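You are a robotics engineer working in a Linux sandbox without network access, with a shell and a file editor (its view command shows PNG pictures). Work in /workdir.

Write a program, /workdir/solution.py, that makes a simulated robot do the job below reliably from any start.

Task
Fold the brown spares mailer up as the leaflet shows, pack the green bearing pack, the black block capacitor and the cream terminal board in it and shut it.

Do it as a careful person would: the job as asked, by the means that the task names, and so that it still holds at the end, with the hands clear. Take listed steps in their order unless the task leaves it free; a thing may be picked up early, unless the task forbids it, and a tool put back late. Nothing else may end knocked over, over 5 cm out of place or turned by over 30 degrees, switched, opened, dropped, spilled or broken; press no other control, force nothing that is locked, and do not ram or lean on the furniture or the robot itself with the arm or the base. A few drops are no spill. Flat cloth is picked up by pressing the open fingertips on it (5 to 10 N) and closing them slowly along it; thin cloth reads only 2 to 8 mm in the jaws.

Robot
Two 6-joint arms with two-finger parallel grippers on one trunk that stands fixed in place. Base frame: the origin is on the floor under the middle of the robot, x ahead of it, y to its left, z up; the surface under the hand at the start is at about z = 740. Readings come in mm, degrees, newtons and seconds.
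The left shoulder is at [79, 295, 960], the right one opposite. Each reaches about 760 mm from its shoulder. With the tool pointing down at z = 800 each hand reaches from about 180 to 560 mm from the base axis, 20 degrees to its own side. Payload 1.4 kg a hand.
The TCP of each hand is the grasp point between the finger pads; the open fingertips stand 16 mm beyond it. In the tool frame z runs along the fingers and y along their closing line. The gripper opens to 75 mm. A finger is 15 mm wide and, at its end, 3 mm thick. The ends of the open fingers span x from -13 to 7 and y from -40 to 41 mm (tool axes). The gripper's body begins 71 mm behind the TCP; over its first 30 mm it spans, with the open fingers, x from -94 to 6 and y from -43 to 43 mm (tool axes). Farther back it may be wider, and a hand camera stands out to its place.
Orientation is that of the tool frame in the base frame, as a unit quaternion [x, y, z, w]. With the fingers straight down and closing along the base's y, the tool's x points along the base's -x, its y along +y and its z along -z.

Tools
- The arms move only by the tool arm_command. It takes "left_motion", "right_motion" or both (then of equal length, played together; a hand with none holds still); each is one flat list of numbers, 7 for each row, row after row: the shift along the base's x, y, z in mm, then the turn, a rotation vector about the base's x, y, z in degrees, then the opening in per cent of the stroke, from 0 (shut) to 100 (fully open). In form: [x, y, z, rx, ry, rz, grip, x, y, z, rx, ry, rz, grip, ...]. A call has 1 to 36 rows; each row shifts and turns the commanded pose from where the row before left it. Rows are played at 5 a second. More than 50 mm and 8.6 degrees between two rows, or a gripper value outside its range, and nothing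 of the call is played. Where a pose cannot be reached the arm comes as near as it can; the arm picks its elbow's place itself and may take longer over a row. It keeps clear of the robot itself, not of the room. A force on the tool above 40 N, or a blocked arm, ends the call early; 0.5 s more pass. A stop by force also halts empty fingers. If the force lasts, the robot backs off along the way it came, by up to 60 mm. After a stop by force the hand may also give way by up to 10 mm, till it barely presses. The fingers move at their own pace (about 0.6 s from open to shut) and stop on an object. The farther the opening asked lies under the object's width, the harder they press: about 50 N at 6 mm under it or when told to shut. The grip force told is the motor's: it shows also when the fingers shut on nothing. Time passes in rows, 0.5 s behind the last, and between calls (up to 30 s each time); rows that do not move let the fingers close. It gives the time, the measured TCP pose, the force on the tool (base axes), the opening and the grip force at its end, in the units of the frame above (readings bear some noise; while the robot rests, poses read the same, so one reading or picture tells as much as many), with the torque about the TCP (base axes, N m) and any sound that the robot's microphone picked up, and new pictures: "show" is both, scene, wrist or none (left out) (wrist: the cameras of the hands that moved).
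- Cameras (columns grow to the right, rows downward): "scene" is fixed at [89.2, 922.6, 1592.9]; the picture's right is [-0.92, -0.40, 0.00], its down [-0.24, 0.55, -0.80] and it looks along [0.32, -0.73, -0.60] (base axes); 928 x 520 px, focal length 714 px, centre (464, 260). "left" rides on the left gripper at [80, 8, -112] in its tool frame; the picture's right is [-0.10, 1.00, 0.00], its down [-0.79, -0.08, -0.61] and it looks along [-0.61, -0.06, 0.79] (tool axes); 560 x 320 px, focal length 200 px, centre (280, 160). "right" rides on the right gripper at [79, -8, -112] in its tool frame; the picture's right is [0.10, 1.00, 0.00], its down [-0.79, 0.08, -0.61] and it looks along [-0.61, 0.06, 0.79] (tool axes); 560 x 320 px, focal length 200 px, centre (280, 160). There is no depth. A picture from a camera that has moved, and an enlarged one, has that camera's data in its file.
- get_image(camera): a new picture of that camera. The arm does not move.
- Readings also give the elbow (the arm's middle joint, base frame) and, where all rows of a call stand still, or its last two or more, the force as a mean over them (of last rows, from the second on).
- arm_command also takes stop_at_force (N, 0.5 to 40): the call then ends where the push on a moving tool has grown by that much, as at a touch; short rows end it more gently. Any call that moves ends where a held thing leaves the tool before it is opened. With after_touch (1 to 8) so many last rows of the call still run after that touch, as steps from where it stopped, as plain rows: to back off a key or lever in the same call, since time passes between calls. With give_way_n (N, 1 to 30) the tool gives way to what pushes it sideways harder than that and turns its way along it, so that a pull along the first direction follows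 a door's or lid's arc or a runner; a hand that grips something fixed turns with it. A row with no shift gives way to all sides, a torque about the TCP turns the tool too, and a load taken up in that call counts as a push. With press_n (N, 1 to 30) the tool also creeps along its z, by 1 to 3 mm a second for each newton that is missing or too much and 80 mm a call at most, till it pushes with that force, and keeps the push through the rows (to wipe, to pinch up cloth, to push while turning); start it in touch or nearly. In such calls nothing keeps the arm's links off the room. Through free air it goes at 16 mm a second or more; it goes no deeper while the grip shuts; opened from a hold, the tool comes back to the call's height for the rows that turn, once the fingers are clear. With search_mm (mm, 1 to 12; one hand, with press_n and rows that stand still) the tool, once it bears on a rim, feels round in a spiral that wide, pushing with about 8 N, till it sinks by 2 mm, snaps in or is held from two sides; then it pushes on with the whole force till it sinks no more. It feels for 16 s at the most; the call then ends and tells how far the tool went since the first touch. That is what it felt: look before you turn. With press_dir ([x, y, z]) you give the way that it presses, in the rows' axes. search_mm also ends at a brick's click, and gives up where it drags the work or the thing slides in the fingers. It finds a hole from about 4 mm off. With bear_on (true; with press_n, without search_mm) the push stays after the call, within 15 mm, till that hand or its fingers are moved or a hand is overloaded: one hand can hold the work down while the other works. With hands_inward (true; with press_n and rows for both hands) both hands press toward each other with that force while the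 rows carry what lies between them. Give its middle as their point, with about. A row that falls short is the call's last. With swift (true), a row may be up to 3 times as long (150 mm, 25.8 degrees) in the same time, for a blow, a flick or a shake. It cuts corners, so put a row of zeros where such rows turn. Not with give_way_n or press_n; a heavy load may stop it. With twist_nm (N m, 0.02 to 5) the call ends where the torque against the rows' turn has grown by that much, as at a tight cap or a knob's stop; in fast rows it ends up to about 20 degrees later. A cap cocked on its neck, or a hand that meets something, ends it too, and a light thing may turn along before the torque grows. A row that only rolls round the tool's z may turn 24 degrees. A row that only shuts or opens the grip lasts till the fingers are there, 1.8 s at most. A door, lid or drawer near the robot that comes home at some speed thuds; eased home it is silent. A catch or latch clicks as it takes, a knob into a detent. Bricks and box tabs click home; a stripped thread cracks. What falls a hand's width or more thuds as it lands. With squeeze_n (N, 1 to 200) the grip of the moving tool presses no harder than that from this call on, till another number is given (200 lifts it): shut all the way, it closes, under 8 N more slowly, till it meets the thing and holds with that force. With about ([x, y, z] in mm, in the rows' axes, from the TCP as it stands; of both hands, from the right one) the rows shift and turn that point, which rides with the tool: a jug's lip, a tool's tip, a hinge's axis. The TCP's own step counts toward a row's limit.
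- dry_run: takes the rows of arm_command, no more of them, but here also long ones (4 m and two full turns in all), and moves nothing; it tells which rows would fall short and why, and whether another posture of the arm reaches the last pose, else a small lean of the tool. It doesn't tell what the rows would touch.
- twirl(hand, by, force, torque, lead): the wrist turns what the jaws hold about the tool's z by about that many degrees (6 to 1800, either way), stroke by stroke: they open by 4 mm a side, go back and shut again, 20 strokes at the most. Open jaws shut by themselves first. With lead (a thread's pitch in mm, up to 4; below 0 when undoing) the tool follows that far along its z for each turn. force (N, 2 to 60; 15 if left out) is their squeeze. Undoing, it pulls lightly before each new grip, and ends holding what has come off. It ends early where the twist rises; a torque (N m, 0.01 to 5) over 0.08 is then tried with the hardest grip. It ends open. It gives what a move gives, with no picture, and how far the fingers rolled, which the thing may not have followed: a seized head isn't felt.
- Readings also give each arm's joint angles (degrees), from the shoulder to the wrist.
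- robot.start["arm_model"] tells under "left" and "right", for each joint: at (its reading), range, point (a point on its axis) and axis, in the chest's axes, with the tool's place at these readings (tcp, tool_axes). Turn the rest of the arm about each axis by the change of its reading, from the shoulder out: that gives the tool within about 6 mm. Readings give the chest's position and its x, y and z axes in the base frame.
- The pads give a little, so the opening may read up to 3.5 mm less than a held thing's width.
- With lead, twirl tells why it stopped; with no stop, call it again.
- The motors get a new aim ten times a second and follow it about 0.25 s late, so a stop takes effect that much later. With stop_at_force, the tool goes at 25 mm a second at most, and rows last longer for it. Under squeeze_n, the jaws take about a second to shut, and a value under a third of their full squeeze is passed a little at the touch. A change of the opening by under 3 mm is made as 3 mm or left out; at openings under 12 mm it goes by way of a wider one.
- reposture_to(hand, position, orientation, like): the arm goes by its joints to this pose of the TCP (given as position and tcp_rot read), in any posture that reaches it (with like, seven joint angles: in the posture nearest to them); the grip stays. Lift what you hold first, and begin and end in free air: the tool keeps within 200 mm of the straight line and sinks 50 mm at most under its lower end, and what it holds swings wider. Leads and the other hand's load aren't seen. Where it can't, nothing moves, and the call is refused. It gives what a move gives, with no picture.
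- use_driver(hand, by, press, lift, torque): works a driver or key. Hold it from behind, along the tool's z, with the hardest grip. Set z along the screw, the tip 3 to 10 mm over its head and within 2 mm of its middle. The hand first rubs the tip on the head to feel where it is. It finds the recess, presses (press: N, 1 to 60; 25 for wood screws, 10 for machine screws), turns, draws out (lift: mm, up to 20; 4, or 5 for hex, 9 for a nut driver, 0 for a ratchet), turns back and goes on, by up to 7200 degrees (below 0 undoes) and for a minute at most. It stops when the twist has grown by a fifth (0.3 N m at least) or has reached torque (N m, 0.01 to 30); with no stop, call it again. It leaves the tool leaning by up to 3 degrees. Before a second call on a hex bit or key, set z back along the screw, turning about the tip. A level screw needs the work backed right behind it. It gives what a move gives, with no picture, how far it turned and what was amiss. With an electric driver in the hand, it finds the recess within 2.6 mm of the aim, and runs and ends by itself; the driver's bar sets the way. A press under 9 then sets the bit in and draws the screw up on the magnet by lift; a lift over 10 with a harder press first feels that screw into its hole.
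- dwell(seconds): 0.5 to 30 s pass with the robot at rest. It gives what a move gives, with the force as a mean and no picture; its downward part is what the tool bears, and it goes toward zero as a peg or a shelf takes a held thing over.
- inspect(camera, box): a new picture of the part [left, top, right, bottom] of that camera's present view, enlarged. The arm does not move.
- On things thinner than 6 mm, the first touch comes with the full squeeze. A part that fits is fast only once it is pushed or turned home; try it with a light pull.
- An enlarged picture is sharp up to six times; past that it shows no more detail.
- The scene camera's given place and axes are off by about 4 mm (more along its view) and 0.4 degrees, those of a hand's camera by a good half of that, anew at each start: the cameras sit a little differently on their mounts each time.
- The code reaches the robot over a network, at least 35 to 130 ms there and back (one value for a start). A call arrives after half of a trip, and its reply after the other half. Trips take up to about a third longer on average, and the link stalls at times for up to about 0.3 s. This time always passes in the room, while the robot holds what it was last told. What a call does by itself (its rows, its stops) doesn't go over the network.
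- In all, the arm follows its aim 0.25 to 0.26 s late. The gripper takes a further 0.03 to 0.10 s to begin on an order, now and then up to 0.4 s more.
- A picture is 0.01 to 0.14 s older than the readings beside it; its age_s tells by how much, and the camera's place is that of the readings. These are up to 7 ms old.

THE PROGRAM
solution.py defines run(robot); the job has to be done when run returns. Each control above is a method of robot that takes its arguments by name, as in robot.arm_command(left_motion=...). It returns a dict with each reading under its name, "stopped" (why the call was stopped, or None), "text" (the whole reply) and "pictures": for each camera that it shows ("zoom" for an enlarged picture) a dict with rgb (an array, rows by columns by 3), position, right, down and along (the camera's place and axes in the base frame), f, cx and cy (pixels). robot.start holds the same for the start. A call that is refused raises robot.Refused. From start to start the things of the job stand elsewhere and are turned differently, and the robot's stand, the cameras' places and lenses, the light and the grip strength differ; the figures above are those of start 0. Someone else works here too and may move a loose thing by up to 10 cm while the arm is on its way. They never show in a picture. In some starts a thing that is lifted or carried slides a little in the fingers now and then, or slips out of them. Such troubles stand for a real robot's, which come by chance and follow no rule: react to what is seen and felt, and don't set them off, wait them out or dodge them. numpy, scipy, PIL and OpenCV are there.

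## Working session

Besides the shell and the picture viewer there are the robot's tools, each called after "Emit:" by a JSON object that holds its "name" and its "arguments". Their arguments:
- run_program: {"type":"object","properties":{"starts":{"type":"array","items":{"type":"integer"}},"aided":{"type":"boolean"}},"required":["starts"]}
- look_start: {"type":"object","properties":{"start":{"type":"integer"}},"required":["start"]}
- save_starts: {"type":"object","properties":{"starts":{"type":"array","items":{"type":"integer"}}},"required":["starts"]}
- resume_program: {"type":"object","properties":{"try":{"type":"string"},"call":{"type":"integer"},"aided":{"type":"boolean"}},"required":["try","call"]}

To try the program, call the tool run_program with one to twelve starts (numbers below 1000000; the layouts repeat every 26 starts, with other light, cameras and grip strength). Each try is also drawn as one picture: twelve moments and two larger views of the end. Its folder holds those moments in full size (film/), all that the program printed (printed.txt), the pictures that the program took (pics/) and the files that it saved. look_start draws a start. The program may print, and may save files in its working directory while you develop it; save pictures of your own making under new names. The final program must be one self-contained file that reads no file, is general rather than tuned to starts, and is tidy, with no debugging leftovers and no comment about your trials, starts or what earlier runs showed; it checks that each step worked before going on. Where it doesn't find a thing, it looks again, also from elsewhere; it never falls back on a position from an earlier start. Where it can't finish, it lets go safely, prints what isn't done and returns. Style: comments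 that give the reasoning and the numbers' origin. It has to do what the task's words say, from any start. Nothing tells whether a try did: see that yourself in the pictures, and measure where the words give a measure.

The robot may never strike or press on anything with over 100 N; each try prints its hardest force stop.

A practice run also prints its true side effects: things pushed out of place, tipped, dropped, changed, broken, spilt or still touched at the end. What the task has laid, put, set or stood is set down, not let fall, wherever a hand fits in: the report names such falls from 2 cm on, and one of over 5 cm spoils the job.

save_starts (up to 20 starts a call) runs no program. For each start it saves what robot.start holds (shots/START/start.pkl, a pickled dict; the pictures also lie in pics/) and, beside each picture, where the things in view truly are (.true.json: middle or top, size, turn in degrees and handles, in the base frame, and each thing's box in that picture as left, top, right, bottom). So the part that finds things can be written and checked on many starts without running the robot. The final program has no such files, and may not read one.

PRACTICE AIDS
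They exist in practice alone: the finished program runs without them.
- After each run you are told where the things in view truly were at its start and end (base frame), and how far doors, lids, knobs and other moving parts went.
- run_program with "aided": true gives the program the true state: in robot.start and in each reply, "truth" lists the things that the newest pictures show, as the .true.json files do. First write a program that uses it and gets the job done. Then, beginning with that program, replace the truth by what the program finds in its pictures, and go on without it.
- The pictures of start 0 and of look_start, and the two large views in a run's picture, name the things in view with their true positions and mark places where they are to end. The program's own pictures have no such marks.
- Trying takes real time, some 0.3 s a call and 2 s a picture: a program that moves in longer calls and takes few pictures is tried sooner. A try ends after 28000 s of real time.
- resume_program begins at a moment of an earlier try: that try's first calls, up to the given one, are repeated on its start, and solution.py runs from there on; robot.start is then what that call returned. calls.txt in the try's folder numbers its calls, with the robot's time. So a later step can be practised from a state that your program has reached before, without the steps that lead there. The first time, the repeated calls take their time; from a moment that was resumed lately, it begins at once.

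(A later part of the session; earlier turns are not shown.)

```bash
cd /workdir; ls; ls src t mock runs | head -120; wc -l src/*.py mock/*.py
```

```text
__pycache__
b.sh
exp
m.py
mk.sh
mock
pics
runs
shots
solution.py
src
start0
t
tmp
zm.py
mock:
go.py
sim.py
tr.py
view.py

runs:
003_start0
004_start21
005_start18
006_start18
007_start18
008_start18
009_start18
010_start18
011_start18
012_start18
013_start18
014_start18
015_start18
016_start18
017_start18
018_start18
019_start18
020_start18
021_start18
022_start18
023_start18
024_start18
025_start18
026_start18
027_start18
028_start18
029_start18
030_start18
031_start18
032_start18
033_start18
034_start18
035_start18
036_start18
037_start18
038_start18
039_start18

src:
a_base.py
b_arm.py
c_mailer.py
dev.py
m_job.py

t:
a.py
b.py
c.py
   58 src/a_base.py
  253 src/b_arm.py
   75 src/c_mailer.py
   75 src/dev.py
  365 src/m_job.py
    8 mock/go.py
  121 mock/sim.py
   10 mock/tr.py
    5 mock/view.py
  970 total
```

```bash
cd /workdir; cat src/a_base.py src/b_arm.py
```

```text
"""Fold the spares mailer as its leaflet shows, pack the three parts and shut it.

Units are mm, degrees and newtons. The mailer's own frame has its origin on the table under the
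middle of the base panel, x to the right, y toward the lid and z up.
"""
import cv2
import numpy as np
from scipy.ndimage import map_coordinates
from scipy.optimize import least_squares
from scipy.spatial.transform import Rotation

X, Y, Z = np.eye(3)
TABLE = 740.0
CARD = 3.0


class Stuck(Exception):
    """A step can't be completed."""


def unit(v):
    return np.asarray(v, float) / np.linalg.norm(v)


def cos(angle):
    return np.cos(np.radians(angle))


def sin(angle):
    return np.sin(np.radians(angle))


def wrap(angle, period=360):
    return (angle + period / 2) % period - period / 2


def turn(axis, angle):
    """Matrix of a turn about a unit axis."""
    x, y, z = axis
    cross = np.array([[0, -z, y], [z, 0, -x], [-y, x, 0]])
    return np.eye(3) + sin(angle) * cross + (1 - cos(angle)) * cross @ cross


def rotvec(matrix):
    return Rotation.from_matrix(matrix).as_rotvec(degrees=True)


def spin(vector):
    return Rotation.from_rotvec(vector, degrees=True).as_matrix()


def attitude(along, camera):
    """Tool axes with the fingers pointing `along` and the camera's side (the fingers' straight
    edge, tool x) as near to `camera` as that allows."""
    z = unit(along)
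    y = unit(np.cross(z, camera))
    return np.column_stack([np.cross(y, z), y, z])


# ------------------------------------------------------------------------------------- the arms

JOINTS = [0, 1, 3, 4, 5, 6]     # the readings list a seventh joint, which is fixed
TIP = np.array([0, 0, 16.0])    # the fingertips' middle, from the TCP
OPEN = 75.0
# Each joint is a spring toward its aim, in N m per radian, and lags by its friction, in degrees
# when it moves down or up its range. Both were identified from aims against readings.
STIFFNESS = np.array([80, 80, 80, 10, 10, 10.0])
FRICTION = np.array([[-0.3, -1.6, -0.7, -1.0, -0.75, -0.7], [0.3, 1.1, 0.8, 0.7, 0.75, 0.7]])


class OutOfReach(Stuck):
    pass


class Stopped(Stuck):
    pass


def lowest(axes):
    """How far the lowest corner of the shut fingertips lies below their middle."""
    return -min(axes[2] @ [x, y, 0] for x in (-8, 5) for y in (-2.5, 2.5))


class Arm:
    """One arm: its kinematics, its calibration and the rows that it has yet to play.

    All poses are those of the fingertips' middle. The joints are soft, so a pose is turned into
    joint angles, the lag of friction and the give under a wanted push are added to these, and the
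    pose that this gives is what the robot is told.
    """

    def __init__(self, start, name):
        self.name = name
        self.side = 1 if name == "right" else -1
        model = start["arm_model"][name]
        chest = np.array([0, 0, round(start["chest position"][2], -1)])
        self.at = np.array(model["at"])[JOINTS]
        self.low, self.high = np.array(model["range"])[JOINTS].T + [[1], [-1]]
        self.points = np.array(model["point"])[JOINTS] + chest
        self.axes = np.array([unit(model["axis"][j]) for j in JOINTS])
        self.tcp = np.array(model["tcp"]) + chest
        self.tool = Rotation.from_matrix(np.array(model["tool_axes"]).T).as_matrix()
        self.offset = np.zeros(6)       # true joint angles less their readings
        self.shift = np.zeros(3)        # true place of the arm's foot less the model's
        self.friction = FRICTION.copy()
        self.gap = OPEN
        self.read(start)
        self.restart()

    def restart(self):
        """Take the measured posture as the commanded one."""
        self.aim = self.sent = self.wanted = self.q
        self.heading = np.zeros(6)
        self.push = np.zeros(6)
        self.rows = []

    def read(self, reply):
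        """Joint angles are told to 0.1 degree; the TCP's position (0.1 mm) sharpens them."""
        q = np.array(reply[self.name + "_joint angles"])[JOINTS]
        p, _, jacobian = self.chain(q)
        system = np.vstack([np.eye(6) / 0.04, np.radians(jacobian[:3]) / 0.1])
        miss = np.r_[np.zeros(6), (reply[self.name + "_position"] - p) / 0.1]
        self.q = q + np.linalg.lstsq(system, miss, rcond=None)[0]
        self.opening = reply[self.name + "_finger_gap"]

    def chain(self, q, point=np.zeros(3)):
        """Position, axes and Jacobian of a point of the tool in the robot's own model."""
        axes, origin = np.eye(3), np.zeros(3)
        pivots, lines = [], []
        for pivot, axis, angle in zip(self.points, self.axes, q - self.at):
            pivots.append(axes @ pivot + origin)
            lines.append(axes @ axis)
            axes = axes @ turn(axis, angle)
            origin = pivots[-1] - axes @ pivot
        p = axes @ (self.tcp + self.tool @ point) + origin
        lines = np.array(lines)
        return p, axes @ self.tool, np.vstack([np.cross(lines, p - pivots).T, lines.T])

    def pose(self, q=None):
        """Where the fingertips truly are at these readings (the present ones if none)."""
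        p, axes, _ = self.chain((self.q if q is None else q) + self.offset, TIP)
        return p + self.shift, axes

    def solve(self, p, axes, q=None):
        """The readings at which the fingertips truly have this pose, or None."""
        if q is None:
            out = p - self.points[0]
            q = np.array([np.degrees(np.arctan2(out[1], out[0])), 30, 90, 45, 90, 0.0])
        weight = np.array([1, 1, 1, 200, 200, 200])
        for _ in range(30):
            here, now, jacobian = self.chain(q + self.offset, TIP)
            miss = weight * np.r_[p - self.shift - here, np.radians(rotvec(axes @ now.T))]
            if np.linalg.norm(miss) < 0.05:
                return q
            jacobian = jacobian * weight[:, None]
            step = np.degrees(np.linalg.solve(jacobian.T @ jacobian + 4 * np.eye(6),
                                              jacobian.T @ miss))
            q = np.clip(q + step * min(1, 25 / np.abs(step).max()), self.low, self.high)
        return None

    def reaches(self, p, axes, spare=4):
        """Whether the pose leaves every joint some degrees to spare for friction and pushing."""
        q = self.solve(p, axes)
        return q is not None and min((q - self.low).min(), (self.high - q).min()) > spare

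    def give(self, q, push):
        """How far the aim must lead the joints for a force and moment (N mm) at the fingertips."""
        jacobian = self.chain(q + self.offset, TIP)[2]
        return np.degrees(jacobian.T @ push / 1000 / STIFFNESS)

    def step(self, q, push):
        """Queue one posture, in as many rows as a row's limits (50 mm, 8.6 degrees) ask for."""
        change = q - self.wanted
        moves = np.abs(change) > np.where(np.sign(change) == self.heading, 0, 0.15)
        self.heading = np.where(moves, np.sign(change), self.heading)
        self.wanted = np.where(moves, q, self.wanted)
        lag = np.where(self.heading > 0, self.friction[1], self.friction[0]) * (self.heading != 0)
        self.push = push
        self.command(self.wanted + lag + self.give(q, push))

    def command(self, aim):
        aim = np.clip(aim, self.low, self.high)
        (p0, axes0, _), (p1, axes1, _) = self.chain(self.aim), self.chain(aim)
        size = max(np.linalg.norm(p1 - p0) / 47, np.linalg.norm(rotvec(axes1 @ axes0.T)) / 8.3)
        for between in np.linspace(self.aim, aim, int(size) + 2)[1:]:
            self.rows.append((between, self.gap))
        self.aim = aim

    def to(self, p=None, axes=None, gap=None, push=(0, 0, 0), speed=120, by=0):
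        """Queue a straight move to a pose (or `by` a shift), ending with that push."""
        p0, axes0 = self.pose(self.wanted)
        p = (p0 if p is None else p) + by
        twist = np.zeros(3) if axes is None else rotvec(axes @ axes0.T)
        push0, push = self.push, np.r_[push, 0, 0, 0][:6]
        self.gap = self.gap if gap is None else gap
        count = 1 + int(max(np.linalg.norm(p - p0) * 5 / speed, np.linalg.norm(twist) / 7,
                            np.linalg.norm((push - push0)[:3]) / 4))
        for part in np.arange(1, count + 1) / count:
            q = self.solve(p0 + (p - p0) * part, spin(twist * part) @ axes0, self.wanted)
            if q is None:
                raise OutOfReach(f"the {self.name} hand can't reach {np.round(p)}")
            self.step(q, push0 + (push - push0) * part)
        return self

    def swing(self, p, axes, gap=None):
        """Queue a move by the joints, for free air: it never runs into a joint's limit."""
        goal = self.solve(p, axes)
        if goal is None:
            raise OutOfReach(f"the {self.name} hand can't reach {np.round(p)}")
        self.gap = self.gap if gap is None else gap
        p0, axes0 = self.pose(self.wanted)
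        count = 1 + int(max(np.linalg.norm(p - p0) / 40, np.linalg.norm(rotvec(axes @ axes0.T)) / 7,
                            np.abs(goal - self.wanted).max() / 9))
        for q in np.linspace(self.wanted, goal, count + 1)[1:]:
            self.step(q, np.zeros(6))
        return self

    def back(self, distance, gap=None):
        """Queue a move back along the fingers."""
        return self.to(by=-distance * self.pose(self.wanted)[1][:, 2], gap=gap)

    def wait(self, rows=1, gap=None):
        self.gap = self.gap if gap is None else gap
        self.rows += [(self.aim, self.gap)] * rows
        return self

    def miss(self):
        return self.pose(self.wanted)[0] - self.pose()[0]

    def learn_friction(self):
        """At the end of a move in free air a joint's lag is its friction."""
        for joint in np.flatnonzero(self.heading):
            way = self.heading[joint]
            lag = way * np.clip(way * (self.aim[joint] - self.q[joint]), 0.1, 2.8)
            self.friction[int(way > 0), joint] += 0.3 * (lag - self.friction[int(way > 0), joint])

    def correct(self):
        """Queue a nudge against what the fingertips miss. The shoulder and elbow stick most, so
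        the lighter joints take the larger share; each one that moves is led by its friction."""
        give = self.give(self.wanted, self.push)
        lag = self.aim - self.q - give
        jacobian = np.radians(self.chain(self.q + self.offset, TIP)[2][:3])
        share = np.array([1, 0.25, 0.5, 1, 1, 0.3])
        shared = jacobian * share
        step = 0.5 * (self.wanted - self.q)
        step += share * np.linalg.solve(shared.T @ shared + 0.05 * np.eye(6),
                                        shared.T @ (self.miss() - jacobian @ step))
        moves = np.abs(step) * np.linalg.norm(jacobian, axis=0) > 0.35
        lead = np.where(step > 0, self.friction[1], self.friction[0])
        loaded = (np.sign(step) == np.sign(lag)) & (np.abs(lag) > 0.8 * np.abs(lead))
        self.heading = np.where(moves, np.sign(step), self.heading)
        self.command(np.where(moves, self.q + step + np.where(loaded, lag, 0.85 * lead) + give,
                              self.aim))


class Rig:
    """Both arms, and the calls that play their queued rows."""

    def __init__(self, robot):
        self.robot = robot
        self.left, self.right = Arm(robot.start, "left"), Arm(robot.start, "right")
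        self.arms = (self.left, self.right)
        self.reply = robot.start

    def other(self, arm):
        return self.left if arm is self.right else self.right

    def take(self, reply):
        self.reply = reply
        for arm in self.arms:
            arm.read(reply)
        return reply

    def meet(self):
        """Let the arm with fewer queued rows wait for the other."""
        count = max(len(arm.rows) for arm in self.arms)
        for arm in self.arms:
            arm.wait(count - len(arm.rows))

    def play(self, **options):
        """Play the queued rows of both arms together, 36 to a call."""
        busy = [arm for arm in self.arms if arm.rows]
        count = max((len(arm.rows) for arm in busy), default=0)
        queues = [arm.wait(count - len(arm.rows)).rows for arm in busy]
        for arm in busy:
            arm.rows = []
        for first in range(0, count, 36):
            motions = {}
            for arm, queue in zip(busy, queues):
                flat = []
                for aim, gap in queue[first:first + 36]:
                    (p0, axes0, _), (p1, axes1, _) = arm.chain(arm.sent), arm.chain(aim)
                    flat += [*(p1 - p0), *rotvec(axes1 @ axes0.T), gap / OPEN * 100]
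                    arm.sent = aim
                motions[arm.name + "_motion"] = [float(v) for v in flat]
            reply = self.take(self.robot.arm_command(**motions, **options))
            if reply["stopped"]:
                for arm in self.arms:
                    arm.restart()
                raise Stopped(reply["stopped"])

    def settle(self, arm, within=1.5, tries=3):
        """Play the rows and bring this hand, which is in free air, to where it is wanted."""
        self.play()
        arm.learn_friction()
        for _ in range(tries):
            if np.linalg.norm(arm.miss()) < within:
                break
            arm.correct()
            self.play()
```

```bash
cd /workdir; cat src/c_mailer.py src/dev.py; cat b.sh mk.sh t/a.py t/c.py
```

```text
# ----------------------------------------------------------------------------------- the mailer

# The die-cut, measured on pictures of the flat blank. Creases, from the middle of the base:
WALL, EAR, OUTER, TOP, INNER, LID, WING, TUCK = 56.5, 85.0, 88.4, 146.3, 153.1, 114.5, 77.0, 224.0
EAR_END, INNER_END = 137.3, 209.0
SIDES = {1: "right ", -1: "left "}


def die_cut():
    """Each panel, parents first: its parent, a point and the direction of its crease (folding up
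    is positive) and its outline, anticlockwise on the flat blank."""
    def both(half):
        return half + [(-x, y) for x, y in reversed(half)]

    panels = {
        "base": (None, (0, 0), (1, 0), both([(OUTER, -WALL), (OUTER, WALL)])),
        "front wall": ("base", (0, -WALL), (-1, 0), both([(EAR, -114.3), (EAR, -WALL)])),
        "back wall": ("base", (0, WALL), (1, 0), both([(EAR, WALL), (EAR, LID)])),
        "lid": ("back wall", (0, LID), (1, 0), both([(WING, LID), (WING, TUCK)])),
        "tuck": ("lid", (0, TUCK), (1, 0), both([(72.3, TUCK), (72.3, 254), (70.6, 262.4),
                                                 (65.9, 269.6), (58.7, 274.3), (50.3, 276)])),
    }
    ear = [(EAR, 60), (133.3, 60), (EAR_END, 64), (EAR_END, 96.4), (112.5, 110.4), (EAR, 112.4)]
    right = {
        "front ear": ("front wall", EAR, [(x, -y) for x, y in reversed(ear)]),
        "back ear": ("back wall", EAR, ear),
        "outer wall": ("base", OUTER, [(OUTER, -57.9), (TOP, -57.9), (TOP, 57.9), (OUTER, 57.9)]),
        "wall top": ("outer wall", TOP, [(TOP, -54), (INNER, -54), (INNER, 54), (TOP, 54)]),
        "inner wall": ("wall top", INNER,
                       [(INNER, -54), (INNER_END, -50.8), (INNER_END, 50.8), (INNER, 54)]),
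        "lid wing": ("lid", WING, [(WING, 117.3), (85, 118.8), (93, 122.5), (101, 128.5), (109, 138),
                                   (125.8, 163.5), (125.8, 200.5), (WING, 217.5)]),
    }
    for side, prefix in SIDES.items():
        for name, (parent, crease, outline) in right.items():
            panels[prefix + name] = (prefix + parent if parent in right else parent,
                                     (side * crease, 0), (0, -side),
                                     [(side * x, y) for x, y in outline[::side]])
    return {name: (parent, np.array([*point, 0.0]), np.array([*axis, 0.0]),
                   np.array([(x, y, 0.0) for x, y in outline]))
            for name, (parent, point, axis, outline) in panels.items()}


PANELS = die_cut()


class Frame:
    """The mailer's frame as one hand sees it: x runs out to that hand's side, so one description
    of a move serves both hands."""

    def __init__(self, centre, yaw, side=1):
        self.origin = np.array([*centre, TABLE])
        self.axes = turn(Z, yaw) * [side, 1, 1]

    def at(self, x, y, z):
        return self.origin + self.axes @ [x, y, z]

    def way(self, x, y, z):
        return self.axes @ [x, y, z]

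    def aim(self, along, camera):
        return attitude(self.way(*along), self.way(*camera))


class Mailer:
    """Where the mailer lies and how far each crease is folded."""

    def __init__(self, centre, yaw):
        self.centre, self.yaw = np.array(centre, float), yaw
        self.angles = {name: 0.0 for name in PANELS if name != "base"}

    def frame(self, arm):
        return Frame(self.centre, self.yaw, arm.side)


# ======== development only
import pickle, sys
np.set_printoptions(precision=1, suppress=True, linewidth=200)
CAL18={'left':([0.15,1.34,-0.84,-4.78,1.45,-2.22],[-22.5,-1.44,5.5]),'right':([-0.84,-0.01,0.63,1.57,0.31,0.26],[5.5,4.16,0.71])}
class Counted:
    def __init__(s,robot,n=0): s.robot=robot; s.n=n; s.start=robot.start; s.Refused=robot.Refused; s.mock=(type(robot).__name__=='Mock'); s.T={}; s.eat(robot.start)
    def eat(s,r):
        s.seen=set()
        for t in r.get('truth') or []: n=t['name'].replace('brown spares mailer ',''); s.T[n]=t; s.seen.add(n)
    def __getattr__(s,k):
        f=getattr(s.robot,k)
        def call(**kw):
            s.n+=1; r=f(**kw); s.eat(r)
            for l in r['text'].split('\n'):
                if l=='taken' or 'cx and cy' in l or 'stops so far' in l: continue
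                if ':' not in l or 'reach' in l or 'stop' in l or 'sound' in l or 'heard' in l: print('  !!',s.n,l[:200])
            return r
        return call
def short(n): return ''.join(w[0] for w in n.split()).upper() if ' ' in n else n
def tell(job,tag=''):
    rb=job.robot; T=rb.T; m=T['brown spares mailer']
    print(f"[{tag}] c{rb.n} t{job.reply['t']:.0f} box({m['centre'][0]:.0f},{m['centre'][1]:.0f},{m['yaw']:.0f},tilt{m['tilt']:.0f})",' '.join(f"{short(n)}{t['now']:.0f}" for n,t in sorted(T.items()) if 'now' in t and n in rb.seen and abs(t['now']-rb.__dict__.setdefault('told',{}).get(n,0))>1.4))
    rb.told|={n:t['now'] for n,t in T.items() if 'now' in t and n in rb.seen and abs(t['now']-rb.told.get(n,0))>1.4}
    if rb.mock:
        h=rb.robot.report()
        if h: print(f'      f{len(rb.robot.film)-1} hits:',h)
def truth_look(job,tag='',cam='scene'):
    job.play()
    if not job.robot.mock:
        c=job.robot.__dict__.setdefault('cam',pickle.load(open('/workdir/shots/18/start.pkl','rb'))['pictures']['scene'])
        v=np.r_[job.box.centre+[30,0],790]-c['position']; u=[c['cx']+c['f']*(v@c['right'])/(v@c['along']),c['cy']+c['f']*(v@c['down'])/(v@c['along'])]
        r=job.robot.inspect(camera='scene',box=[int(u[0]-150),int(u[1]-120),int(u[0]+150),int(u[1]+105)])
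        if not r.get('truth'): print('no truth in zoom'); job.robot.get_image(camera='scene')
        im=cv2.putText(r['pictures']['zoom']['rgb'][...,::-1].copy(),f'{job.robot.n} {tag}',(5,40),0,1.4,(0,255,255),2); cv2.imwrite(f'z{job.robot.n:03d}.png',im)
    T=job.robot.T; m=T['brown spares mailer']; job.box.centre=np.array(m['centre'][:2],float); job.box.yaw=m['yaw']
    for n in job.box.angles:
        if n in T: job.box.angles[n]=T[n]['now']
    tell(job,tag)
def save(job,name):
    job.play(); rb=job.robot
    if rb.mock:
        m=rb.robot; pickle.dump((m.d.qpos.copy(),m.d.qvel.copy(),{k:getattr(m,k) for k in('rest','hi','lo','crept','qc','cmd','g','gs','sq','n')}),open('/workdir/tmp/mock_'+name+'.sim','wb'))
    d={k:v for k,v in job.__dict__.items() if k not in('robot','left','right','arms','box','reply')}
    pickle.dump((rb.n,rb.T,d,job.left.__dict__,job.right.__dict__,job.box.__dict__),open(('/workdir/tmp/mock_' if rb.mock else '')+name+'.pkl','wb')); print('CHECKPOINT',name,'call',rb.n)
def load(robot,name,run=None):
    mock=(type(robot).__name__=='Mock')
    if mock:
        robot.d.qpos[:],robot.d.qvel[:],d=pickle.load(open('/workdir/tmp/mock_'+name+'.sim','rb')); robot.__dict__|=d; robot.run(.1,robot.qc); robot.start=robot.read()
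    n,T,d,l,r,b=pickle.load(open('/workdir/tmp/mock_'+name+'.pkl' if mock else f'/workdir/runs/{run}/{name}.pkl','rb'))
    job=Job.__new__(Job); job.__dict__=d; job.robot=Counted(robot,n); job.robot.T=T|job.robot.T; job.reply=robot.start
    for k,c,v in(('left',Arm,l),('right',Arm,r),('box',Mailer,b)): o=c.__new__(c); o.__dict__=v; setattr(job,k,o)
    job.arms=(job.left,job.right); return job
def begin(robot):
    job=Job(Counted(robot)); m=job.robot.T['brown spares mailer']; job.box=Mailer(m['centre'][:2],m['yaw']); job.edge=(robot.edge if job.robot.mock else 330)
    for a in job.arms: a.offset,a.shift=map(np.array,CAL18[a.name])
    return job
Job.look=truth_look
Job.tell=lambda job,tag='': (job.play(),tell(job,tag))

def probe(job,arm,tag='',pic=False):
    job.play(); c=job.box.centre.copy(),job.box.yaw
    if not job.robot.mock:
        I=[]; seen=set()
        for cam in ((arm.name,job.other(arm).name) if pic is True else pic or ()):
            I.append(job.robot.get_image(camera=cam)['pictures'][cam]['rgb'][...,::-1]); seen|=job.robot.seen
        I=[cv2.resize(i,(560,320)) for i in I]
        job.robot.seen=seen; cv2.imwrite(f'z{job.robot.n:03d}.png',np.vstack(I))
    tell(job,tag)
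    m=job.robot.T['brown spares mailer']; f=Frame(m['centre'][:2],m['yaw'],arm.side); job.box.centre,job.box.yaw=c
    for a in (arm,):
        J=a.chain(a.q+a.offset,TIP)[2]; lag=np.where(a.heading>0,a.friction[1],a.friction[0])*(a.heading!=0)
        tau=np.radians(a.aim-a.q-lag)*STIFFNESS; w=1/(STIFFNESS*np.abs(FRICTION).mean(0)); F=np.linalg.lstsq(J[:3].T/1000*w[:,None],tau*w,rcond=None)[0]
        print('     ',a.name[0],'tip',f.axes.T@(a.pose()[0]-f.origin),'miss',f.axes.T@a.miss(),'F',f.axes.T@F,'read',-f.axes.T@np.array(job.reply[a.name+'_wrist_force']),*(('dq',a.wanted-a.q) if a is arm else ()))
Job.probe=probe
#!/bin/bash
# b.sh main.py : build a development solution.py
cd /workdir; cat src/[a-z]_*.py src/dev.py $1 > solution.py
#!/bin/bash
# mk.sh main.py "mock args"
cd /workdir; cat src/[a-z]_*.py src/dev.py $1 > tmp/s1.py; OMP_NUM_THREADS=1 timeout 550 python3 mock/go.py "$2" tmp/s1.py
def run(robot):
    job=load(robot,'pr','038_start18')
    job.side(job.right); save(job,'s1')
def run(robot):
    job=begin(robot); job.rest(job.left); job.rest(job.right); job.play(); job.side(job.right); save(job,'s1')
```

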